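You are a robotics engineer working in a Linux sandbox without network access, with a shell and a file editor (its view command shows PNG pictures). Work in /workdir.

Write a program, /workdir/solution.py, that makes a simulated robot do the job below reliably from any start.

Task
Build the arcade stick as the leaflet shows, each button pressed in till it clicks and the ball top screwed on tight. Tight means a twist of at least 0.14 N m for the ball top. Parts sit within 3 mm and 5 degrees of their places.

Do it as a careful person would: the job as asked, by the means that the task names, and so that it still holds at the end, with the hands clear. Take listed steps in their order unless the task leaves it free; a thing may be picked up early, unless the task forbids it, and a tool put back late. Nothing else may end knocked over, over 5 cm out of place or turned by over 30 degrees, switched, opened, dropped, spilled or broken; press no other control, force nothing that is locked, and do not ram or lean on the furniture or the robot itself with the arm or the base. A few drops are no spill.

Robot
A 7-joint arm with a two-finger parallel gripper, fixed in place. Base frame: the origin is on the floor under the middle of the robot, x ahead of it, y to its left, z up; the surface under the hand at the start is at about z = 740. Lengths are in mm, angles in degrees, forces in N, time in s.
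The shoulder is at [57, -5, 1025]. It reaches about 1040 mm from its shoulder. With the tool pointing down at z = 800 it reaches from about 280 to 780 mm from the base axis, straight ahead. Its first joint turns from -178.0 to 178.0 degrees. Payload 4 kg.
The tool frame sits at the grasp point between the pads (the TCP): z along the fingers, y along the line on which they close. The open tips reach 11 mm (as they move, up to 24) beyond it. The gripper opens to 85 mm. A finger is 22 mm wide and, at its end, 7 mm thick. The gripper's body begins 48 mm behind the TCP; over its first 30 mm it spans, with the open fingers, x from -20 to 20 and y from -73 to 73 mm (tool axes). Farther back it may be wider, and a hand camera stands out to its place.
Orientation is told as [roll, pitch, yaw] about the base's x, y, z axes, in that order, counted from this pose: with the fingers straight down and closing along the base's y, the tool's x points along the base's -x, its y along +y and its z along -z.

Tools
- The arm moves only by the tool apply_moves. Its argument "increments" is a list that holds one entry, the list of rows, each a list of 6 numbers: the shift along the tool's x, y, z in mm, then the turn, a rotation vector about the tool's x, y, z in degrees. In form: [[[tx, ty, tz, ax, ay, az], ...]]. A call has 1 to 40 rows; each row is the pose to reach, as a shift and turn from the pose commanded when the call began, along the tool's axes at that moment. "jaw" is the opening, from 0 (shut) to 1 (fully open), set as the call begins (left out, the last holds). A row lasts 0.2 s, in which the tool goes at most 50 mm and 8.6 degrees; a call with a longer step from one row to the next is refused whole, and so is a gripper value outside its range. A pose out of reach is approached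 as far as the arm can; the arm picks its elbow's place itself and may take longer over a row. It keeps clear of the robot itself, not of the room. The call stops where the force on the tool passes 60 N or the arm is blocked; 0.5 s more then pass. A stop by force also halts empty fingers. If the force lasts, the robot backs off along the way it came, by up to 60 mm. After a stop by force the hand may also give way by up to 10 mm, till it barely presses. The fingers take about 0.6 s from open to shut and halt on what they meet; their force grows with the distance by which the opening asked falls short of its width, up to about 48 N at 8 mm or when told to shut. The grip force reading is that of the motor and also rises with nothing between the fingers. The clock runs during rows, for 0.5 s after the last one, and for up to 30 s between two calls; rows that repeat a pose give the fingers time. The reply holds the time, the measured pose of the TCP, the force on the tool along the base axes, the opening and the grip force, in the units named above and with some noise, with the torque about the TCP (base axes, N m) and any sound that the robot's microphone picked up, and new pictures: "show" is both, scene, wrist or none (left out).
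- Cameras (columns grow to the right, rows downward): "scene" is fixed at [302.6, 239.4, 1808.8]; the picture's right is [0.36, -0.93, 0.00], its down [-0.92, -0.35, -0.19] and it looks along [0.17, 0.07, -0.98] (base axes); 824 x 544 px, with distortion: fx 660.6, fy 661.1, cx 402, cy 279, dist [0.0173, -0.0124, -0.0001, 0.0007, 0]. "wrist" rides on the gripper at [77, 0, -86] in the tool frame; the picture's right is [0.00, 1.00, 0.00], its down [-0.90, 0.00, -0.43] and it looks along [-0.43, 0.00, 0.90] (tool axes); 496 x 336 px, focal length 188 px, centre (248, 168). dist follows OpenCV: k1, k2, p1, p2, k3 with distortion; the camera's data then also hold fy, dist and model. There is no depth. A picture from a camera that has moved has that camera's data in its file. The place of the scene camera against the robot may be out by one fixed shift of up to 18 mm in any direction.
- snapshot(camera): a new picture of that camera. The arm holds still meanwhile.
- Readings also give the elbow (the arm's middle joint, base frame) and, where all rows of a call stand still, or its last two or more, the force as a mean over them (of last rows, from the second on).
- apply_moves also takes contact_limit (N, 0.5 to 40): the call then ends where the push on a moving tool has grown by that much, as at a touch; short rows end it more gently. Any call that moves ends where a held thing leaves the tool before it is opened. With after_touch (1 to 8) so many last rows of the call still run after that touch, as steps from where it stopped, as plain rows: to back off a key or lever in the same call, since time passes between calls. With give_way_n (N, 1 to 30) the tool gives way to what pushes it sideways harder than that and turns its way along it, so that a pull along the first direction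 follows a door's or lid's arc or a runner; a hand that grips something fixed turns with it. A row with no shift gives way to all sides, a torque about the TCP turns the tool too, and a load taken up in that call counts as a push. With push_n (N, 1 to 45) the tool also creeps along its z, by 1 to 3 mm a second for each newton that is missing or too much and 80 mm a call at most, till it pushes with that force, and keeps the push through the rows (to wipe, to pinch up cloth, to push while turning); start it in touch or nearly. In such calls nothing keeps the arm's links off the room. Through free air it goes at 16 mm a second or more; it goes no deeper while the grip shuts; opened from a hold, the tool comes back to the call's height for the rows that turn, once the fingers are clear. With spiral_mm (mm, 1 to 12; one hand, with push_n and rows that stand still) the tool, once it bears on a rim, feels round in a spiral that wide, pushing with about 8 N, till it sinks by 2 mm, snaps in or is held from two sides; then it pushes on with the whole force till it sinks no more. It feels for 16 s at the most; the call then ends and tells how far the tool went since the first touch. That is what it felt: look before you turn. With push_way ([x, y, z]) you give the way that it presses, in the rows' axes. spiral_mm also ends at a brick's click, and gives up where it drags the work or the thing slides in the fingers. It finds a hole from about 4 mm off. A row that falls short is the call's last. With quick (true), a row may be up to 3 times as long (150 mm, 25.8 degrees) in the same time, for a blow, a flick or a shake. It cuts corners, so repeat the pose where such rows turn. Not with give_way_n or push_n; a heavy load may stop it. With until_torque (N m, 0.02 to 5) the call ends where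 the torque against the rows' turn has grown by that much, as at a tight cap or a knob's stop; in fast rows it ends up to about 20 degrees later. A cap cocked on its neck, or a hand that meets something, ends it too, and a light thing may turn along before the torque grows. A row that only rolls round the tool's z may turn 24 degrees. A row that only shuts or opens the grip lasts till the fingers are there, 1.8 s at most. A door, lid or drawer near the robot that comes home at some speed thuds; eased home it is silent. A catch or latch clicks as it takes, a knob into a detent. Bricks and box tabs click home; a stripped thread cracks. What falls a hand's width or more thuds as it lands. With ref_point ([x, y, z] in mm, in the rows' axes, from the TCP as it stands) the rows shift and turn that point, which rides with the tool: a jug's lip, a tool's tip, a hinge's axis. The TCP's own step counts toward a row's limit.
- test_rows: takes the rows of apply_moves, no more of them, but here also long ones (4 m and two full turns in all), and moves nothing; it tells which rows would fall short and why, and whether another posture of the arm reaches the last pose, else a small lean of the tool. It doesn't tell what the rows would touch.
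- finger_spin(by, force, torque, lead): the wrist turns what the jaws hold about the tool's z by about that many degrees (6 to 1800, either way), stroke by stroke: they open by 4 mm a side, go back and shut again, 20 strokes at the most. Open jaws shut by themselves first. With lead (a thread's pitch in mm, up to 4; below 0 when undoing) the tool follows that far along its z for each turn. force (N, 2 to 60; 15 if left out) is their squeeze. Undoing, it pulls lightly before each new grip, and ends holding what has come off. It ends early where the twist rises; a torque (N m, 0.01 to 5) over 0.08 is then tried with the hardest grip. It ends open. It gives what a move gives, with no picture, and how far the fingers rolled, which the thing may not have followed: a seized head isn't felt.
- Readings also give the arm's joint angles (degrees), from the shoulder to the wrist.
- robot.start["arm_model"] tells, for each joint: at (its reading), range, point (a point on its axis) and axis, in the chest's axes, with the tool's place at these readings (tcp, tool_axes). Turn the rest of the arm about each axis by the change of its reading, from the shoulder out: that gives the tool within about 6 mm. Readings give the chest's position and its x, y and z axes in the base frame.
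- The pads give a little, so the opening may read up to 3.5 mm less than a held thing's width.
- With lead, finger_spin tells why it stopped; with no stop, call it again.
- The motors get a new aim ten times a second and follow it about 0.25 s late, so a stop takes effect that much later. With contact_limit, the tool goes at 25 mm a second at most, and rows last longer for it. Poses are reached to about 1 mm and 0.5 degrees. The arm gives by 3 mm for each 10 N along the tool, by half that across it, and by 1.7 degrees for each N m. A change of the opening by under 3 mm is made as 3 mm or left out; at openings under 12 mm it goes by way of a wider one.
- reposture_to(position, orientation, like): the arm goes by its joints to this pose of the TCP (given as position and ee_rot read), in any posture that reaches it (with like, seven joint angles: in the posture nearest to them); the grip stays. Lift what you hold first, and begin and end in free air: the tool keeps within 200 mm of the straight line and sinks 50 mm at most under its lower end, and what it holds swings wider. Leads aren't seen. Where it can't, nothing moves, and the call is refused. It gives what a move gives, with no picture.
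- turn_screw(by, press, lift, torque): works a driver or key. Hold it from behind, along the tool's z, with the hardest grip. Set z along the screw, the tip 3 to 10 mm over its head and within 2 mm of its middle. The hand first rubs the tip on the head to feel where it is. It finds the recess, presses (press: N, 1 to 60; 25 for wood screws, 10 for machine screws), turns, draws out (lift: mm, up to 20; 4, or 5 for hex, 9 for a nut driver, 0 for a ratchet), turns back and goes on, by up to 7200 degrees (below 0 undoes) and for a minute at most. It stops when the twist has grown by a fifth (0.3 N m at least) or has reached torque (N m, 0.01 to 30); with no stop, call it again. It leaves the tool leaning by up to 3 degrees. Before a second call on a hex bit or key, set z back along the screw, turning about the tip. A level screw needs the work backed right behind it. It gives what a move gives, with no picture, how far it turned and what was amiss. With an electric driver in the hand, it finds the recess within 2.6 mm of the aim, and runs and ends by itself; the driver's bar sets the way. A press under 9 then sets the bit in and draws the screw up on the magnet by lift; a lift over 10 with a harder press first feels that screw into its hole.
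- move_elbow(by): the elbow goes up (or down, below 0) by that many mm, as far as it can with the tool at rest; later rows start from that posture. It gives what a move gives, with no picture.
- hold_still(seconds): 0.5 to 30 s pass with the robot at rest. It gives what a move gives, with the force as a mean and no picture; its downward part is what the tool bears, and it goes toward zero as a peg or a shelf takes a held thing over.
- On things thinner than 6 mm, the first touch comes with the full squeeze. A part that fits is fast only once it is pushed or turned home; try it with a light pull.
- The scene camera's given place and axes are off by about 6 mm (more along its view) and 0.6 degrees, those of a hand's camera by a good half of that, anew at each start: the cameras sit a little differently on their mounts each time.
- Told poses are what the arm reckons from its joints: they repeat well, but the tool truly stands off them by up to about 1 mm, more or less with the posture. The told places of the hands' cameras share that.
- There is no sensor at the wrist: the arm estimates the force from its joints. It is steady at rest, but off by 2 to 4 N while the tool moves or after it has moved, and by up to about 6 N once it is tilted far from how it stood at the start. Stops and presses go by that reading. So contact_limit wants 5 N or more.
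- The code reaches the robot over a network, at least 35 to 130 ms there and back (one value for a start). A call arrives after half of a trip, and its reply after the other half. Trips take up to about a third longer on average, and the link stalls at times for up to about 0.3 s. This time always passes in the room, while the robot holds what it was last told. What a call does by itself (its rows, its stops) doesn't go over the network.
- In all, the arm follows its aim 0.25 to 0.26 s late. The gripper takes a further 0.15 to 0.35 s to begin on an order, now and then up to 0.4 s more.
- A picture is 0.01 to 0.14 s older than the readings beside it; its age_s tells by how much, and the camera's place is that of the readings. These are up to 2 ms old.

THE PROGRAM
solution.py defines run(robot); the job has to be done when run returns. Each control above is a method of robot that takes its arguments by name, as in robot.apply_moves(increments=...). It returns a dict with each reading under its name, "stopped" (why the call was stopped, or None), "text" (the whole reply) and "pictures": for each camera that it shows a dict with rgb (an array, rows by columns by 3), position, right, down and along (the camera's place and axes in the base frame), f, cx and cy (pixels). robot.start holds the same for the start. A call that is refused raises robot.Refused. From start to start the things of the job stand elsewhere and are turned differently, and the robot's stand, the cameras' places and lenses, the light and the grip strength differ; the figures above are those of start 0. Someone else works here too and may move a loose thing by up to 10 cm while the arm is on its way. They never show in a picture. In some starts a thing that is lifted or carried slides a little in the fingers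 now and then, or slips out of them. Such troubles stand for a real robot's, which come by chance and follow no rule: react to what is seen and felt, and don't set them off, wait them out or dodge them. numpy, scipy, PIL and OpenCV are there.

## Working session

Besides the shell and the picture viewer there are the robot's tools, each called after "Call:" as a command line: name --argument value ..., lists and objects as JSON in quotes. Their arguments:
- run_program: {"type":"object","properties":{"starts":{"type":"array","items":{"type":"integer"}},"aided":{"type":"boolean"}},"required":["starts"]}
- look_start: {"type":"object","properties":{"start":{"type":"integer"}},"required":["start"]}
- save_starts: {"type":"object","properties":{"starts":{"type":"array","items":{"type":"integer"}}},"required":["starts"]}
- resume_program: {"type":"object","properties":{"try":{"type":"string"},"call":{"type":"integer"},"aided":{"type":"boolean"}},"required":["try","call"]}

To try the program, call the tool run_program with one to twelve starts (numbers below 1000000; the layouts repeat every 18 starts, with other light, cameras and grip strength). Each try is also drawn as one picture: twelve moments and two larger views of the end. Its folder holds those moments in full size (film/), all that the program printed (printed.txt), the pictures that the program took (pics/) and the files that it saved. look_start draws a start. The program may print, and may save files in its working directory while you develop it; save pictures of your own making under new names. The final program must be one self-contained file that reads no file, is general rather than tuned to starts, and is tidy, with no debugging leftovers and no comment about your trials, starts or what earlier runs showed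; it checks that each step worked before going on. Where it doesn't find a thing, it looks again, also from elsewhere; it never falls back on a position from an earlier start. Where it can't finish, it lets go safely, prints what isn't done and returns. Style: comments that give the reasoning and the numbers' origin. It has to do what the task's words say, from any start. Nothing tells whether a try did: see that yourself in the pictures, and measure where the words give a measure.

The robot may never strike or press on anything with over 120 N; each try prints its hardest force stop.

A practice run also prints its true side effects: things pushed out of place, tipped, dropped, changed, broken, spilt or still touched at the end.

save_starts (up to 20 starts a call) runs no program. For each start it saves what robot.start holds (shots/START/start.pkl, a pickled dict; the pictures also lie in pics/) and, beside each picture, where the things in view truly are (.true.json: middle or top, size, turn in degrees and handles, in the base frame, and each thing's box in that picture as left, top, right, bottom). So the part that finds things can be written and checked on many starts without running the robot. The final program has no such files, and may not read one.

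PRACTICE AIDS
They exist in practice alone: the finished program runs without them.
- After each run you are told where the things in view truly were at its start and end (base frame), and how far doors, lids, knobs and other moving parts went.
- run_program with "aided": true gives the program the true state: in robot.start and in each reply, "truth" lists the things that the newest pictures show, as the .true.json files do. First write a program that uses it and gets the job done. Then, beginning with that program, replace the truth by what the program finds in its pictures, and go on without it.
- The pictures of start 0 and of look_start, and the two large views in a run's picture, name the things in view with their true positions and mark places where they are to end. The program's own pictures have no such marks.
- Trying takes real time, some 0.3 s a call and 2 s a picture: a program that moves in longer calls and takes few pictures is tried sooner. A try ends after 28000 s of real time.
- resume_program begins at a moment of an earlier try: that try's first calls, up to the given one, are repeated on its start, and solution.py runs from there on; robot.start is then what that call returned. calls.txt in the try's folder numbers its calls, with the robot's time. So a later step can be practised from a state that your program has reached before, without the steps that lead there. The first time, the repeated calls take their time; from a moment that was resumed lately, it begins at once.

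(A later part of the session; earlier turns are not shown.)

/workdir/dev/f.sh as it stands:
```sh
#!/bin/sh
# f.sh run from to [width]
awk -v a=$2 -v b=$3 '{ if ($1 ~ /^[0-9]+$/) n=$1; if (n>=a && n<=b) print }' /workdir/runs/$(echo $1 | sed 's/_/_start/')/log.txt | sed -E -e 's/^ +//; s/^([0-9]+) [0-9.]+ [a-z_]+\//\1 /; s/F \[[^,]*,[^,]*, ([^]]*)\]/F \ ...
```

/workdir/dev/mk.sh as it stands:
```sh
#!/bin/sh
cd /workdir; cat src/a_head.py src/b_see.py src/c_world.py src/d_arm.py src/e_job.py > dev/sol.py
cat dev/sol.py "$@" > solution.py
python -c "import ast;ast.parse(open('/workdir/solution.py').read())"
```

```bash
cd /workdir && sed -n 1,400p src/e_job.py
```

```text
# ---------------------------------------------------------------------------- the job

TWISTS = range(-135, 136, 15)
ATTEMPTS = 8
BALL_TORQUE = 0.2       # 0.14 N m are asked for; the rest allows for the noise of the reading


@dataclass
class Held:
    """A part in the fingers: its gripping place and its axis in the tool frame."""
    kind: str
    at: np.ndarray
    axis: np.ndarray

    def poses(self, target, up=None):
        """Hand poses that bring the part to the target with its axis, or the given way, up."""
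        axes = swing(self.axis if up is None else up, UP)
        return [(target - spin(yaw) @ axes @ self.at, spin(yaw) @ axes) for yaw in range(0, 360, 15)]

    def resting(self, spot, up):
        """Hand poses in which the part touches the table at this spot."""
        poses = self.poses(spot + SHAPES[self.kind].rest(swing(up, UP) @ self.axis) * UP, up)
        # One that is left lying goes crosswise, since the wrist leans farthest to the sides.
        return [pose for pose in poses if abs(pose[1] @ self.axis @ spin(azimuth(spot))[:, 0]) < 0.45]


class Job:
    def __init__(self, robot):
        self.robot = robot
        self.troubles = Mishap, robot.Refused, ValueError       # the last from a fit to a spoilt picture
        self.arm = Arm(robot)
        self.world = None
        self.held = None
        self.mount = np.zeros(6)
        self.tints = {}
        self.misgrips = []      # hand poses at which a grip has failed
        self.cocked = False     # whether the last press found its button stuck above the hole
        self.ball = None        # the ball's place and axis when it was last known
        self.undone = ['the buttons', 'the sleeve', 'the washer', 'the ball top']

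    # ---- planning and travelling

    def body(self, opening):
        """The points of the hand and of what it holds, in the tool frame."""
        points = hand_points(opening)
        if self.held:
            points = np.r_[points, SHAPES[self.held.kind].points(self.held.axis, 12) + self.held.at]
        return points

    def best(self, poses, points, ignoring=(), room=12):
        """The cost of the easiest of the poses that leaves the points room, and that pose."""
        least, choice = np.inf, None
        for cost, pose in sorted(((strain(pose), pose) for pose in poses), key=lambda pair: pair[0]):
            if cost < least:
                gap = self.world.clearance(points @ pose[1].T + pose[0], ignoring)
                cost += (max(room - gap, 0) / 4) ** 2 + 25 * max(3 - gap, 0) if gap > -1 else np.inf
                if cost < least:
                    least, choice = cost, pose
        return least, choice

    def travel(self, goal, opening=None, show=None):
        """Goes up, across and down to a pose, no higher than it has to."""
        if self.arm.flipped:
            self.go_home()
        points = self.body(max(self.arm.opening, opening or 0))
        ends = (self.arm.pose, goal)
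        needed = min(15, *(self.world.clearance(points @ axes.T + at) - 1 for at, axes in ends))
        for height in self.world.table + np.arange(30, 360, 10):
            up, over = ((np.r_[at[:2], max(at[2], height)], axes) for at, axes in ends)
            across = route(up, over, 35)
            if all(self.world.clearance(points @ axes.T + at) > max(needed, 6)
                   for at, axes in route(up, over, 12)):
                break
        # A repeated row at each corner keeps the arm from cutting it.
        poses = route(self.arm.pose, up, 25) + [up] if up[0][2] > self.arm.at[2] else []
        poses += across + [over] + (route(over, goal, 25) if over[0][2] > goal[0][2] else [])
        self.arm.follow(poses + [goal], opening, show, in_free_air=True)
        if norm(goal[0] - self.arm.at) > 15 or norm(turn_vector(goal[1].T @ self.arm.axes)) > 6:
            raise Mishap('the arm fell short of a pose')

    def go_home(self):
        """Draws the hand up and back from the leaflet, and sets the joints to their usual posture."""
        home = SHOULDER + spin(azimuth(self.arm.at)) @ (430, 0, -25)
        self.arm.rise(60)
        with suppress(Mishap):      # with a joint at its end it gets only part of the way
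            self.arm.go((home, self.arm.axes))
        self.arm.reposture(home)

    def view(self):
        view = View(self.arm.reply['pictures'], 'wrist', self.mount)
        return view.balance(self.tints['wrist']) if self.tints else view

    def vantage(self, target, distance, twists=TWISTS, lean=0):
        """A pose with the target that far beyond the TCP, leaning outward as much as need be."""
        points = hand_points(FULL_OPENING)
        outward = np.cross(spin(azimuth(target))[:, 0], UP)
        concessions = product(range(0, 56, 8), range(0, 161, 20))
        for extra, farther in sorted(concessions, key=lambda pair: pair[0] + pair[1] / 3):
            turns = [turn(extra * outward) @ tool_axes(target, twist, lean) for twist in twists]
            poses = [(target - (distance + farther) * axes[:, 2], axes) for axes in turns]
            cost, pose = self.best(poses, points, room=22)
            if cost < 4:
                return pose
        return None

    def look_at(self, target, distance, twists=TWISTS, lean=0):
        """A hand picture of a place; None if the arm can't get there."""
        pose = self.vantage(target, distance, twists, lean)
        if pose is None:
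            return None
        self.travel(pose, FULL_OPENING, 'wrist')
        return self.view()

    # ---- finding the case and the leaflet

    def scene(self, reply=None):
        """A scene picture, moved so that the case stands where the hand camera has it."""
        view = View((reply or self.robot.snapshot(camera='scene'))['pictures'], 'scene')
        if 'scene' not in self.tints:
            self.tints['scene'] = table_tint([view], self.world.case, BEIGE, 0.13)
        anchor(view.balance(self.tints['scene']), self.world.case, self.world.empty)
        return view

    def first_sight_of_case(self, pictures):
        angle = azimuth(self.arm.at)
        for offset in (0, 45, -45, 90, -90, None):
            for camera in ('wrist', 'scene'):
                case = find_case(View(pictures, camera), TABLE_GUESS + CASE_HEIGHT)
                if case is not None:
                    return case
            if offset is not None:      # the arm may hide it from one camera and miss it with the other
                self.arm.reposture(SHOULDER + spin(angle + offset) @ (430, 0, 30))
                self.arm.stay(2, show='both')
                pictures = self.arm.reply['pictures']
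        raise Mishap('the case is nowhere to be seen')

    def calibrate(self, first):
        """Finds the case and the error of the hand camera's mount, from the first pictures on."""
        self.mount, self.tints = np.zeros(6), {}
        self.world = World(self.first_sight_of_case(first['pictures']))
        self.arm.reposture(SHOULDER + spin(azimuth(self.world.case)) @ (430, 0, -25))
        for _ in range(3):
            views, cases = [], []
            # Twists tell the camera's sideways error from the case's place, leans its height.
            for twist, lean, spot in ((0, 25, (20, 0)), (-70, 0, (10, 0)), (0, -12, (45, 15)),
                                      (70, 0, (45, 15)), (0, 0, (-10, 0))):
                target = place(self.world.case, (*spot, 0))
                view = self.look_at(target - 30 * tool_axes(target, twist)[:, 0], 85, [twist], lean)
                case = view and find_case(view, self.world.case[2])
                if case is not None:
                    views.append(view)
                    cases.append(case)
                    self.world.case = case
            if len(views) >= 4:
                mount, case, misfit = calibrate(views, cases, self.world.empty)
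                if misfit < 0.4:        # a good fit leaves some 0.15 pixels
                    self.mount, self.world = mount, World(case)
                    self.tints['wrist'] = table_tint(views, case, finger_tint(views[-1]) + BEIGE, 0.03)
                    return [view.balance(self.tints['wrist']) for view in views]
        raise Mishap('the hand camera could not be calibrated on the case')

    def find_case_again(self):
        """Finds the case anew when it is not where it was."""
        for distance, twist in ((170, 0), (240, 60), (240, -60)):
            pose = self.vantage(self.world.case[:3], distance, [twist])
            if pose is not None:
                self.travel(pose, show='wrist')
                case = find_case(self.view(), self.world.case[2])
                if case is None:
                    case = find_case(self.scene(), self.world.case[2])
                if case is not None:
                    self.world.case = case
                    return
        raise Mishap('the case is not to be seen')

    def read_leaflet(self, first):
        """Finds the leaflet, which the hand has to keep clear of, and reads the colours from it."""
        middle = self.world.case[:3]
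        for side in (None, None, 0, -25, 25):
            if side is None:
                view = self.scene(None if 'scene' in self.tints else first)
            else:
                view = self.look_at(SHOULDER + spin(side) @ (middle - SHOULDER), 260, [0], 30)
            leaflet, fit = find_leaflet(view, self.world.case) if view else (None, 0)
            if fit < 0.7:
                continue
            self.world.leaflet = leaflet
            view = self.look_at(on_sheet(leaflet, (30, 45)), 170, [-15, 0, 15], 32)
            leaflet, fit = find_leaflet(view, self.world.case, leaflet) if view else (None, 0)
            if fit > 0.7:
                self.world.leaflet = leaflet
                colours = read_colours(view, leaflet)
                if colours:
                    return colours
        raise Mishap('the leaflet could not be read')

    # ---- finding a part

    def station(self, angle, reach):
        return SHOULDER * (1, 1, 0) + spin(angle) @ (reach, 0, self.world.table)

    def search(self):
        """Looks over the table bit by bit: with the scene camera, then from the hand."""
        self.world.note(self.scene())
        yield
        angles = azimuth(self.world.case) + np.array([-54, -36, -18, 0, 18, 36, 54])
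        stations = [self.station(angle, reach) for angle in angles for reach in (400, 580, 760)]
        while stations:
            stations.sort(key=lambda station: apart(station, self.arm.at))
            station = stations.pop(0)
            view = self.world.inside(station) > -20 and self.look_at(station, 170, [-30, 0, 30])
            if view:
                self.world.note(view, self.arm.opening)
                if len(stations) % 7 == 6:      # the arm now hides another part of the table
                    self.world.note(self.scene())
                yield

    def seen_near(self, view, part, within):
        """The nearest sighting in a hand picture that may be this part, or None."""
        seen = [other for other in self.world.note(view, self.arm.opening)
                if other.look == part.look and apart(other.at, part.at) < within]
        return min(seen, key=lambda other: apart(other.at, part.at), default=None)

    def examine_from_above(self, rough):
        """Measures a white button with the scene camera, the arm clear of both it and the case."""
        middle = azimuth(self.world.case)
        side = 1 if azimuth(rough.at) < middle else -1
        for angle in (45, 65, -70):
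            self.look_at(self.station(middle + side * angle, 420), 200, [0])
            view = self.scene()
            if view.anchored:
                part = min((part for part in self.world.sightings(view, None)
                            if part.look == rough.look and apart(part.at, rough.at) < 35),
                           key=lambda part: apart(part.at, rough.at), default=None)
                if part is not None:
                    part.kind, part.at = part.look, place_by_cap(view, part)
                    return part
        return None

    def examine(self, rough):
        """Looks at a sighting from close by, and slantwise from more sides if it is in doubt."""
        part, twists = None, TWISTS
        for views in range(4):
            view = self.look_at((part or rough).at, 70, twists, -20 * (views % 2))
            if view is None:
                break
            if self.world.dazzled(view, rough):
                part, misfit = self.examine_from_above(rough), 0
                break
            twist = posture(self.arm.pose)[3]
            twists = [other for other in twists if abs(other - twist) > 40]
            seen = self.seen_near(view, part or rough, 25 if part else 35)
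            if seen is None:
                # Only a black part is apt to merge with what is behind it.
                if part is None and (rough.look in BUTTONS or views):
                    break
                continue
            seen.outlines = (part.outlines if part else []) + seen.outlines
            part = seen
            misfit, lead = fit_part(part)
            if spoilt_view(part) is not None:
                del part.outlines[spoilt_view(part)]
                misfit, lead = fit_part(part)
            if misfit < 0.55 and lead > 0.2 and (part.axis[2] > 0.9 or len(part.outlines) > 1):
                break
        self.world.forget(rough.at, 0)
        self.world.forget((part or rough).at, 18)
        # A dark sliver of something else can pass for a black part, but from one side only.
        if part is None or misfit > (0.8 if part.kind in BLACK and len(part.outlines) == 1 else 1.3):
            return None
        self.world.parts.append(part)
        return part

    def locate(self, kind):
        """A part of this kind, freshly measured."""
        search, tried = self.search(), []
        margin = 15 if kind in BLACK else -15       # gaps along the table's edge are black too
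        while True:
            hopefuls = [part for part in self.world.parts
                        if part.look == LOOKS[kind] and part.kind in (kind, None)
                        and self.world.inside(part.at) > margin
                        and sum(apart(part.at, spot) < 15 for spot in tried) < 2]
            if not hopefuls:
                if next(search, 'over') == 'over':
                    raise Mishap(f'no {kind} part is to be seen')
                continue
            rough = min(hopefuls, key=lambda part: (part.kind is None, not part.in_the_open,
                                                    apart(part.at, self.world.case[:3])))
            tried.append(rough.at)
            part = self.examine(rough)
            if part and part.kind == kind:
                return part

    def ball_axis(self, ball):
        """Which way the ball's top points: away from its hole, or up if no side shows one."""
        if self.ball is not None and apart(ball.at, self.ball[0]) < 14:
            # Since it was last known it can only have rolled, by as much as it has moved.
            axis = turn(np.degrees(np.cross(UP, ball.at - self.ball[0]) / 17.5)) @ self.ball[1]
            return UP if angle_between(axis, UP) < 22 else axis
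        found = []
        for twist in (-135, -45, 45, 135):
            view = self.look_at(ball.at + 30 * tool_axes(ball.at, twist)[:, 0], 45,
                                [twist, twist * 5 / 6, twist * 2 / 3])
            if view:
                way, clarity = find_thread(view, ball.at)
                if clarity > 0.3:
                    found.append(way * clarity * (way @ unit(view.origin - ball.at)) ** 2)
        return -unit(np.sum(found, 0)) if found else UP

    # ---- gripping and setting down

    def grip_for(self, part, axes):
        """How the part would sit in a hand turned this way, with the tips clear of the ground."""
        offset, width = part.handle(axes)
        ground, room = UP @ axes, part.at[2] - part.floor + 9 * part.on_peg - 2.5
        if part.on_head:        # there the flange counts as the ground
            ground, room = -part.axis @ axes, -offset - 3.5
        slant, steep = abs(ground[0]), max(-ground[2], 0.1)
        # A low part is taken by the lower corner of a leaning finger.
        aside = 0
        if slant > 0.1:
            aside = np.clip(HALF_FINGER - (room - 3 * steep) / slant, 0, 9 if part.flat else 6)
        bite = np.clip((room - (HALF_FINGER - aside) * slant) / steep, 0.7, part.shape.bite)
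        at = np.array([-np.sign(ground[0]) * aside, 0, fingertip(width) - bite])
        return Held(part.kind, at - offset * part.axis @ axes, part.axis @ axes)

    def plan_grip(self, part, turns, then):
        """The hand's axes that are best for gripping the part and for what is then done with it."""
        wide, narrow = (hand_points(part.span(turns[0]) + extra) for extra in (14, 6))
        least, choice = np.inf, None
        for axes in sorted(turns, key=lambda axes: axes[2, 2]):
            held = self.grip_for(part, axes)
            pose, later = (part.at - axes @ held.at, axes), then(held, axes)
            if not later:
                continue
            cost = sum((angle_between(turned[:, 2], -UP) / 35) ** 2 for turned in (axes, later[0][1]))
            cost += 30 * sum(apart(at, pose[0]) < 20 and norm(turn_vector(other.T @ axes)) < 25
                             for at, other in self.misgrips)
            if cost < least and strain((pose[0] + 45 * UP, axes)) < np.inf:
                cost += self.best([pose], wide, [part])[0]
                if cost < least:
                    cost += self.best(later, narrow, [part])[0]
                    if cost < least:
                        least, choice = cost, axes
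        return choice

    def look_again(self, part):
        """Corrects the part's place by the picture just taken, in case it has been moved."""
        view = self.view()
        if self.world.dazzled(view, part):
            return
        seen = self.seen_near(view, part, 20)
        if seen is None:
            # Glare or what is behind it may hide its outline. It is gone if the ground shows instead.
            ground = np.maximum(likeness(view, 'table'), likeness(view, 'wood'))
            ring = part.at + 0.3 * part.shape.width * circle(16)
            if (view.sample(ground, ring[None]) > 0).mean() < 0.6:
                return
            self.world.forget(part.at, 0)
            raise Mishap(f'the {part.kind} part is no longer where it was')
        misfit, at, _ = fit_outlines(seen, part.shape, lambda x: (np.r_[x[:2], part.at[2]], part.axis),
                                     part.at[:2])
        if apart(at, part.at) > (4 if misfit < 0.7 else 8):
            self.world.forget(part.at, 22)
            self.world.parts.append(seen)
            raise Mishap(f'the {part.kind} part has moved')
        if misfit < 0.7:
            part.at = at

    def close_on(self, part, axes):
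        """Shuts the fingers on a part. Returns whether it is as wide as it should be that way."""
        held, width, span = self.grip_for(part, axes), part.handle(axes)[1], part.span(axes)
        self.travel((part.at - axes @ held.at + 45 * UP, axes), 70, 'wrist')
        self.look_again(part)
        goal = part.at - axes @ held.at
        self.misgrips.append((goal, axes))
        self.arm.go((goal + 35 * UP, axes), 3, opening=span + 14)
        self.arm.feel((goal - 4 * part.flat * UP, axes), 9)
        if self.arm.at[2] > goal[2] + 2.5 + 2 * part.flat:
            raise Mishap(f'the fingers met something on the way down to the {part.kind} part')
        if part.flat:       # only corners that are pressed on the ground catch it
            self.arm.push(8)
            self.arm.push(8, opening=0)
        self.arm.stay(5, opening=0)
        as_seen = width - 3.5 < self.arm.opening < span + 2.5
        if not (as_seen or part.kind in BUTTONS and 17 < self.arm.opening < span + 8):
            self.arm.open(span + 14)
            raise Mishap(f'the fingers missed the {part.kind} part')
        self.misgrips.pop()
        return as_seen

    def grip(self, part, axes):
        if part.from_afar:
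            # The scene camera's place may be a few mm out. A pinch crosswise to the grip lines it up.
            across = self.plan_grip(part, [spin(angle) @ axes for angle in (90, -90)],
                                    lambda held, _: held.poses(part.at + 30 * UP))
            if across is not None:
                self.close_on(part, across)
                self.let_go(14)
        as_seen = self.close_on(part, axes)
```

```bash
cd /workdir && sed -n 401,760p src/e_job.py
```

```text
        self.world.take(part)
        # The fingers centre it between them; along them it stays where it stood.
        offset = (part.at - self.arm.at) @ self.arm.axes * (1, 0, 1)
        self.held = Held(part.kind, offset, part.axis @ self.arm.axes)
        self.arm.grip = self.arm.opening
        self.arm.rise(20)
        if not as_seen:     # on a clear spot it can be looked at from all sides
            self.put_down(self.world.clear_spots(part), UP @ self.arm.axes)
            raise Mishap(f'the {part.kind} part did not lie as it seemed to')

    def let_go(self, by=10):
        self.held = None
        self.arm.open(self.arm.opening + by)
        self.arm.rise(30)

    def put_down(self, spots, up):
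        """Sets the held part down on the first spot that will do, with this way of the tool frame up."""
        held, points = self.held, hand_points(self.arm.opening + 6)
        poses = (self.best(held.resting(spot, up), points)[1] for spot in spots)
        pose = next(filter(None, poses), None)
        if pose is None:
            raise Mishap('there is no way to set the part down')
        self.travel((pose[0] + 25 * UP, pose[1]))
        self.arm.feel((pose[0] - 8 * UP, pose[1]), 5)
        if self.arm.at[2] > pose[0][2] + 10:
            raise Mishap('the part did not get down to the table')
        at, axis = self.arm.at + self.arm.axes @ held.at, self.arm.axes @ held.axis
        self.world.expect(held.kind, at)
        if held.kind == 'ball' and self.ball is not None:
            self.ball = at, axis
        self.let_go()

    def set_aside(self, part):
        """Moves a part to a clear spot, and on the way raises its axis as far as that can be done."""
        tilt = angle_between(part.axis, UP)
        anyhow = [tool_axes(part.at, twist, lean) for twist in TWISTS for lean in range(-50, 51, 10)]
        # To raise it the fingers have to close along the hinge of that turn.
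        along, across = ([spin(heading(part.axis) + side) @ POINTING_DOWN @ turn((0, lean, 0))
                          for side in sides for lean in range(-55, 56, 5)]
                         for sides in ((0, 180), (90, 270)))
        if not 12 < tilt < 168:
            along = anyhow
        choices = [(rest, along) for rest in part.shape.tilts if tilt - 100 < rest < tilt - 12]
        choices.append((None, anyhow if part.kind == 'ball' else along))
        if 70 < tilt < 110:     # it may have rolled up against something
            choices.append((None, across))
        for (rest, turns), spot in product(choices, self.world.clear_spots(part)):
            def way_up(held, axes):
                if rest is None:
                    return UP @ axes
                ups = [turn((0, side * rest, 0)) @ held.axis for side in (-1, 1)]
                return min(ups, key=lambda up: up[2])

            axes = self.plan_grip(part, turns, lambda held, axes: held.resting(spot, way_up(held, axes)))
            if axes is not None:
                self.grip(part, axes)
                return self.put_down([spot], way_up(self.held, axes))
        raise Mishap(f'the {part.kind} part lies where it can not be gripped')

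    def fetch(self, kind, spot, height):
        """Grips a part so that it can be put in upright at this spot and height on the case."""
        for _ in range(7):
            part = self.locate(kind)
            if kind == 'ball':
                if apart(part.at, SHOULDER) > 680:      # too far out to be seen from all sides
                    self.ball = None
                    self.set_aside(part)
                    continue
                part.axis = self.ball_axis(part)
                self.ball = part.at, part.axis
            if angle_between(part.axis, UP) > 12 or part.at[2] - part.floor < 10 and kind in BUTTONS:
                self.set_aside(part)
                continue
            # The wrist has to spin the ball about its thread, so that is gripped straight.
            leans = [0] if kind == 'ball' else [-20, 20] if part.flat else range(-20, 21, 5)
            target = place(self.world.case, spot + height * UP)
            turns = [tool_axes(part.at, twist, lean) for twist, lean in product(TWISTS, leans)]
            axes = self.plan_grip(part, turns, lambda held, _: held.poses(target))
            if axes is not None:
                return self.grip(part, axes)
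            self.set_aside(part)
        raise Mishap(f'the {kind} part could not be made ready')

    # ---- putting in

    def line_up(self, spot, entry, seat):
        """Carries the held part over a spot on the case, which is measured on the way.

        Entry and seat are the heights of its gripping place over the panel as it enters and as
        it is let go. Returns the hand's axes.
        """
        points = hand_points(self.arm.opening + 6)
        for _ in range(3):
            _, pose = self.best(self.held.poses(place(self.world.case, spot + seat * UP)), points)
            if pose is None:
                raise Mishap('the place on the case is out of reach')
            # Short of the spot by this much, the part does not hide it from the camera.
            at = pose[0] + (entry - seat + 14) * UP - 25 * unit(pose[1][:, 0] * (1, 1, 0))
            while self.world.clearance(self.body(self.arm.opening) @ pose[1].T + at) < 6:
                at = at + 5 * UP
            self.travel((at, pose[1]), show='wrist')
            view = self.view()
            case = track_case(view, self.world.case, self.world.empty, spot, True)
            if case is not None:
                self.world.case = case
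                return pose[1]
            self.find_case_again()
        raise Mishap('the place on the case could not be measured')

    def put_in(self, spot, mouth, depth, enough):
        """Lowers the held part by a depth past the mouth of its place, or by enough at least."""
        entry = mouth + SHAPES[self.held.kind].rest(UP)
        for _ in range(3):
            axes = self.line_up(spot, entry, entry - depth)
            start = place(self.world.case, spot + entry * UP) - axes @ self.held.at
            self.travel((start + 8 * UP, axes))
            caught = np.inf
            while self.arm.at[2] < caught - 1.5:        # for as long as it gets on
                self.arm.feel((np.r_[self.arm.aim[:2], start[2] - depth], axes), 8)
                if start[2] - self.arm.at[2] >= enough:
                    return
                caught = self.arm.at[2]
                self.arm.push(9, spiral_mm=4)
            self.arm.go((np.r_[self.arm.aim[:2], start[2] + 18], self.arm.axes), 10)
        raise Mishap(f'the {self.held.kind} part does not go in')

    def tip_drop(self):
        """How far the lowest corner of the fingers lies under the held part's gripping place."""
        beyond = fingertip(self.arm.opening) - self.held.at[2]
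        corners = np.array([(side - self.held.at[0], 0, beyond) for side in (-HALF_FINGER, HALF_FINGER)])
        return -(corners @ self.held.axis).min()

    def pressing_pose(self, top):
        """The pose in which the shut fingers touch this point, leaning only if it is far out."""
        for lean, twist in product(range(0, 31, 5), (posture(self.arm.pose)[3], 0)):
            axes = tool_axes(top, twist, lean)
            # A leaning finger presses with its lower edge, so that edge goes over the middle.
            at = top - axes @ (-min(lean, 9), 0, fingertip(0))
            room = self.world.clearance(hand_points(0) @ axes.T + at + 10 * UP, self.world.parts)
            if room > 5 and strain((at + 25 * UP, axes)) < np.inf:
                return at, axes
        raise Mishap('the button is out of reach')

    def press(self, hole, kind):
        """Presses a button that sits in its hole till it clicks."""
        top = place(self.world.case, HOLES[hole] + SEATED_TOP * UP)
        self.world.forget(top, 15)
        at, axes = self.pressing_pose(top)
        self.travel((at + 24 * UP, axes))
        self.arm.stay(3, opening=0)
        self.arm.feel((at - 12 * UP, axes))
        # A button that has dropped in stands 2 mm proud. One that is higher has cocked or sits on
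        # the rim, where pressing would wedge it; rubbed round, it rights itself.
        for width in (7, 10):
            if self.arm.at[2] > at[2] + 5:
                self.arm.push(9, spiral_mm=width)
        if self.arm.at[2] > at[2] + 5:      # it then counts as a loose part, to be put in anew
            self.cocked = True
            self.world.expect(kind, top, dropped=True)
            raise Mishap('the button does not go down into its hole')
        if self.arm.at[2] < at[2] - 4:
            raise Mishap('there is no button in the hole')
        for force in (25, 35, 45):
            if not self.arm.clicked:
                self.arm.push(force)
        if not self.arm.clicked:        # the last few newtons, short of the arm's own stop at 60
            self.arm.stay(1)
            self.arm.go((self.arm.at - 4 * UP, self.arm.axes), 1, contact_limit=10)
        self.arm.rise(55)               # the arm gives under the press, by up to half of this
        if not self.arm.clicked:
            raise Mishap('the button did not click')

    def mount_button(self, hole, kind, again):
        sits = False
        if not again:
            self.arm.clicked = False
        elif not self.cocked:       # it may be in its hole already
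            view = self.look_at(place(self.world.case, HOLES[hole]), 80)
            sits = view and shows_button(view, self.world.case, hole, kind)
        self.cocked = False
        if not sits:
            self.fetch(kind, HOLES[hole], 13)
            # The tips stop short of the flanges next to it; it drops the rest of the way.
            depth = max(SHAPES[kind].rest(UP) - self.tip_drop() - 4.5, 4.5)
            self.put_in(HOLES[hole], 0, depth, 3)
            self.let_go(6)
        self.press(hole, kind)
        self.world.filled[hole] = kind

    def look_at_shaft(self):
        """A slanting view of the shaft, with the case measured in it."""
        for _ in range(3):
            foot = place(self.world.case, SHAFT)
            poses = [(foot + 62 * UP + 45 * unit(axes[:, 0] * (1, 1, 0)), axes)
                     for axes in (tool_axes(foot, twist, -12) for twist in TWISTS)]
            _, pose = self.best(poses, hand_points(FULL_OPENING))
            if pose is not None:
                self.travel(pose, FULL_OPENING, 'wrist')
                view = self.view()
                case = track_case(view, self.world.case, [], SHAFT, False)
                if case is not None:
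                    self.world.case = case
                    return view
            self.find_case_again()
        raise Mishap('the shaft can not be looked at')

    def on_shaft(self, kind):
        view = self.look_at_shaft()
        if kind == 'sleeve':        # the bare shaft is not black at all
            return sleeve_width(view, self.world.case) > 4
        return washer_share(view, self.world.case) > 0.7       # the sleeve alone covers a third

    def slide_down(self):
        """Pushes down whatever hangs on the sleeve, with a finger on either side of it."""
        foot, opening = place(self.world.case, SHAFT), 20
        poses = Held('washer', fingertip(opening) * UP, -UP).poses(foot + 5 * UP)
        _, pose = self.best(poses, hand_points(opening))
        if pose is not None:
            self.travel((pose[0] + (STUD_TOP + 15) * UP, pose[1]), opening)
            self.arm.feel((pose[0] - 3 * UP, pose[1]))
            self.arm.rise(STUD_TOP + 15)

    def thread_on(self, kind, past):
        """Fetches the sleeve or the washer and lets it go on the shaft, under this height."""
        rest = SHAPES[kind].rest(UP)
        self.world.wanted.add(kind)
        self.fetch(kind, SHAFT, rest + 8)
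        depth = STUD_TOP - max(self.tip_drop() + 2.5 - rest, 1.5)
        self.put_in(SHAFT, STUD_TOP, depth, STUD_TOP - past)
        self.let_go()

    def mount_sleeve(self, again):
        if not (again and self.on_shaft('sleeve')):
            self.thread_on('sleeve', 12)
            if not self.on_shaft('sleeve'):
                raise Mishap('the sleeve is not on the shaft')
        self.world.wanted.discard('sleeve')

    def mount_washer(self, again):
        if again:
            self.slide_down()
            self.mount_sleeve(again)        # a jammed washer can draw the sleeve off
        if not (again and self.on_shaft('washer')):
            self.thread_on('washer', SLEEVE_TOP - 4)
            if not self.on_shaft('washer'):
                raise Mishap('the washer does not lie flat round the shaft')
        self.world.wanted.discard('washer')

    def ball_height(self):
        """How high the ball's middle is over the panel; None if it is not on the shaft."""
        view, foot = self.look_at_shaft(), place(self.world.case, SHAFT)
        image, guess = likeness(view, 'red'), foot + (BALL_SEAT + 3) * UP
        for pixels in patches(image > 0, 400):
            if norm(pixels.mean(0) - view.pixel(guess)) < 15:
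                ball = Part('red', guess, 0, [(view.origin, trace(view, image, pixels))], 'ball')
                _, at, _ = fit_outlines(ball, ball.shape, lambda x: (foot + x[0] * UP, UP), [BALL_SEAT])
                return at[2] - foot[2]
        return None

    def mount_ball(self, again):
        height = self.ball_height() if again else None
        if height is None:
            self.fetch('ball', SHAFT, BALL_SEAT + 5)
            self.put_in(SHAFT, STUD_TOP, 6, 1.5)
            self.held, self.arm.grip, self.ball = None, None, None
        else:
            width = SHAPES['ball'].width
            ball = Held('ball', (fingertip(width) - SHAPES['ball'].bite) * UP, -UP)
            poses = ball.poses(place(self.world.case, SHAFT + height * UP))
            _, pose = self.best(poses, hand_points(width))
            if pose is None:
                raise Mishap('the ball is out of reach')
            self.travel((pose[0] + 35 * UP, pose[1]), width + 14)
            self.arm.feel(pose)
        # The thread has a pitch of 1 mm and takes six turns; a call does about two. The ball is
        # tight once a fresh grip meets the torque at once.
        for _ in range(8):
            reply = self.robot.finger_spin(by=1800, force=20, torque=BALL_TORQUE, lead=1.0)
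            self.arm.take(reply)
            if 'torque' in str(reply['stopped']) and abs(reply['fingers rolled']) < 15:
                break
        else:
            raise Mishap('the ball does not get tight')
        self.arm.rise(45)
        height = self.ball_height()
        if height is None or height > BALL_SEAT + 2.5:
            raise Mishap('the ball is not screwed home')

    # ---- the whole

    def recover(self):
        """After a mishap: gets the hand empty and off everything."""
        lost = self.held if self.arm.grip is None else None
        if lost:
            self.held, self.ball = None, None
            at = self.arm.at + self.arm.axes @ lost.at
            at[2] = self.world.floor(at) + 15
            self.world.expect(lost.kind, at, dropped=True)
        self.arm.rise(40)
        if self.held:
            here = Part(LOOKS[self.held.kind], self.arm.at, self.world.table, [])
            self.put_down(self.world.clear_spots(here), self.held.axis)

    def attempt(self, name, step, *arguments):
        for number in range(ATTEMPTS):
            try:
                if number:
                    self.recover()
                return step(*arguments, again=number > 0)
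            except self.troubles as trouble:
                print(f'{name}: {trouble}')
        raise Unfinished(f'{name} failed {ATTEMPTS} times')

    def survey(self, again):
        """Gets to know the case, the leaflet and the table. Returns the big buttons' colours."""
        if again:
            self.go_home()
            self.arm.stay(4, opening=FULL_OPENING, show='both')
        first = self.arm.reply
        views = self.calibrate(first)
        colours = self.read_leaflet(first)
        self.world.note(self.scene(first))
        for view in views:
            self.world.note(view, FULL_OPENING)
        self.world.note(self.scene())
        return colours

    def build(self):
        colours = ['white'] * 3 + self.attempt('the survey', self.survey)
        steps = [(f'button {hole + 1} ({kind})', self.mount_button, hole, kind)
                 for hole, kind in enumerate(colours)]
        steps += [('the sleeve', self.mount_sleeve), ('the washer', self.mount_washer),
                  ('the ball top', self.mount_ball)]
        self.undone = [name for name, *_ in steps]
        for step in steps:
            self.attempt(*step)
            del self.undone[0]

    def withdraw(self):
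        """Sets down what the hand may still hold, and leaves it well above the case."""
        for _ in range(3):
            with suppress(*self.troubles):
                self.recover()
                if self.world is not None:
                    self.look_at(self.world.case[:3], 200, [0])
                return


def run(robot):
    job = Job(robot)
    try:
        job.build()
    except Unfinished as trouble:
        print(f'Stopped: {trouble}.')
    job.withdraw()
    print(f'Not done: {", ".join(job.undone)}.' if job.undone else 'The arcade stick is built.')
```

```bash
cd /workdir && ls runs | tail -15 && cat runs/029_start199/printed.txt; echo ---; cat runs/029_start209/printed.txt; echo; sh dev/f.sh 029_199 215 235; echo; sh dev/f.sh 029_209 40 60
```

```text
028_start63
028_start64
028_start8
029_start133
029_start135
029_start198
029_start199
029_start200
029_start202
029_start205
029_start209
029_start211
029_start213
029_start214
029_start215
57 button 3 (white): the part slipped out of the fingers
78 button 3 (white): the white part did not lie as it seemed to
229 button 10 (red): the fingers missed the red part
340 The arcade stick is built.
---
54 button 3 (white): the fingers missed the white part
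304 The arcade stick is built.

215 let_go/open/stay [431.7, 495.7, 820.2] F 1.2 w 39.2  
216 let_go/rise/go [430.9, 495.5, 850.4] F 0.1 w 39.2  
217 press/travel [433.0, 495.5, 847.5] F 0.8 w 39.2  
218 press/stay [432.9, 495.4, 847.5] F 0.8 w 0.0  
219 press/feel/go [432.8, 495.9, 825.2] F 2.3 w 0.0 TOUCH
220 press/push/stay [432.9, 496.1, 824.9] F 24.2 w 0.0  
221 press/push/stay [432.7, 495.7, 824.1] F 35.5 w 0.0  {'heard': 'snap'}
222 press/rise/go [432.1, 496.2, 856.4] F 0.2 w 0.0  
223 examine/look [539.2, 351.5, 828.6] F 0.3 w 85.1  
FIT_PART red [540.5 350.  758.5] [0. 0. 1.] views 1 misfit 0.37 lead 0.04 TRUE red button d=[-0.5 -0.  -6.5] tilt 0 yaw -85.0
224 examine/look [564.0, 346.0, 824.5] F 3.5 w 85.1  
FIT_PART red [540.3 350.2 758.5] [0. 0. 1.] views 2 misfit 0.39 lead 0.29 TRUE red button d=[-0.3 -0.2 -6.5] tilt 0 yaw -85.0
225 grip/close_on/travel [540.2, 349.4, 822.5] F 0.6 w 70.4  
LOOK_AGAIN red [539.8 350.1 758.5] TRUE red button d=[ 0.2 -0.1 -6.5] tilt 0 yaw -85.0
226 grip/close_on/go [539.6, 350.2, 811.6] F 0.1 w 47.2  
227 close_on/feel/go [539.9, 350.0, 776.7] F 2.4 w 47.2  
228 grip/close_on/stay [539.9, 350.1, 776.7] F 2.3 w 0.0  
229 close_on/open/stay [539.9, 350.1, 776.7] F 2.3 w 47.2  
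>>> button 10 (red): the fingers missed the red part
230 rise/go [539.6, 349.8, 816.2] F 1.1 w 47.2  
231 look [458.6, 468.5, 871.1] F 0.3 w 85.1  
SHOWS_BUTTON False (9, 'red')
232 examine/look [539.2, 350.3, 828.7] F -0.2 w 85.1  
233 examine/look [484.8, 319.0, 828.3] F 0.3 w 85.1  
FIT_PART red [484.9 319.8 758.5] [0. 0. 1.] views 1 misfit 0.34 lead 0.12 TRUE red button d=[-0.9  0.2 -6.5] tilt 0 yaw -86.0
234 examine/look [508.5, 316.3, 823.8] F 1.8 w 85.1  
FIT_PART red [485.  319.7 758.5] [0. 0. 1.] views 2 misfit 0.35 lead 0.33 TRUE red button d=[-1.   0.3 -6.5] tilt 0 yaw -86.0
235 grip/close_on/travel [484.9, 319.8, 822.2] F -0.1 w 70.4  
LOOK_AGAIN red [485.  319.7 758.5] TRUE red button d=[-1.   0.3 -6.5] tilt 0 yaw -86.0

40 put_in/feel/go [456.6, 392.3, 819.0] F 0.4 w 26.8  
41 let_go/open/stay [456.6, 392.3, 819.0] F 0.3 w 32.9  
42 let_go/rise/go [457.1, 391.6, 849.8] F -0.2 w 32.9  
43 press/travel [455.7, 392.7, 846.2] F 0.7 w 32.9  
44 press/stay [455.6, 392.7, 846.2] F 0.9 w 0.0  
45 press/feel/go [456.0, 392.7, 824.7] F 2.2 w 0.0 TOUCH
46 press/push/stay [456.0, 392.5, 823.5] F 23.2 w 0.0  {'heard': 'snap'}
47 press/rise/go [456.1, 392.8, 865.5] F 0.4 w 0.0  
48 examine/look [42.8, 659.5, 826.5] F 0.7 w 85.2  
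FIT_PART white [ 46.2 656.5 757.6] [0. 0. 1.] views 1 misfit 0.35 lead 0.12 TRUE white button d=[-2.2  0.5 -5.6] tilt 0 yaw -52.0
49 examine/look [22.7, 662.2, 823.5] F 0.5 w 85.2  
FIT_PART white [ 46.4 656.6 757.6] [0. 0. 1.] views 2 misfit 0.40 lead 0.34 TRUE white button d=[-2.4  0.4 -5.6] tilt 0 yaw -52.0
50 grip/close_on/travel [46.2, 656.1, 821.5] F 0.5 w 70.3  
LOOK_AGAIN white [ 45.7 656.7 757.6] TRUE white button d=[-1.7  0.3 -5.6] tilt 0 yaw -52.0
51 grip/close_on/go [46.2, 656.8, 811.5] F 0.9 w 41.2  
52 close_on/feel/go [46.3, 656.6, 776.3] F 0.4 w 41.2  
53 grip/close_on/stay [46.3, 656.7, 776.6] F 0.5 w 0.0  
54 close_on/open/stay [45.4, 656.9, 776.6] F 0.3 w 41.5  
>>> button 3 (white): the fingers missed the white part
55 rise/go [45.5, 656.9, 816.6] F -0.5 w 41.5  
56 look [481.6, 364.3, 870.5] F 1.3 w 85.2  
SHOWS_BUTTON False (2, 'white')
57 examine/look [46.7, 655.9, 824.9] F -0.1 w 85.2  
58 examine/look [24.9, 703.6, 827.7] F 0.2 w 85.2  
FIT_PART white [ 26.3 703.7 757.6] [0. 0. 1.] views 1 misfit 0.31 lead 0.20 TRUE white button d=[-1.3  0.3 -5.6] tilt 0 yaw -54.0
59 examine/look [49.5, 698.8, 823.5] F 0.1 w 85.2  
FIT_PART white [ 25.9 703.8 757.6] [0. 0. 1.] views 2 misfit 0.79 lead 0.03 TRUE white button d=[-0.9  0.2 -5.6] tilt 0 yaw -54.0
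FIT_PART white [ 26.3 703.7 757.6] [0. 0. 1.] views 1 misfit 0.31 lead 0.20 TRUE white button d=[-1.3  0.3 -5.6] tilt 0 yaw -54.0
60 examine/look [26.6, 703.9, 828.3] F -0.2 w 85.2  
```

```bash
cd /workdir && sh dev/mk.sh && wc -l solution.py && grep -n "truth\|open(\|pickle\|debug\|TODO" solution.py; cp solution.py dev/clean_v1.py; tail -12 solution.py
```

```text
1795 solution.py
1029:    def open(self, opening):
1426:            self.arm.open(span + 14)
1452:        self.arm.open(self.arm.opening + by)
                    self.look_at(self.world.case[:3], 200, [0])
                return


def run(robot):
    job = Job(robot)
    try:
        job.build()
    except Unfinished as trouble:
        print(f'Stopped: {trouble}.')
    job.withdraw()
    print(f'Not done: {", ".join(job.undone)}.' if job.undone else 'The arcade stick is built.')
```

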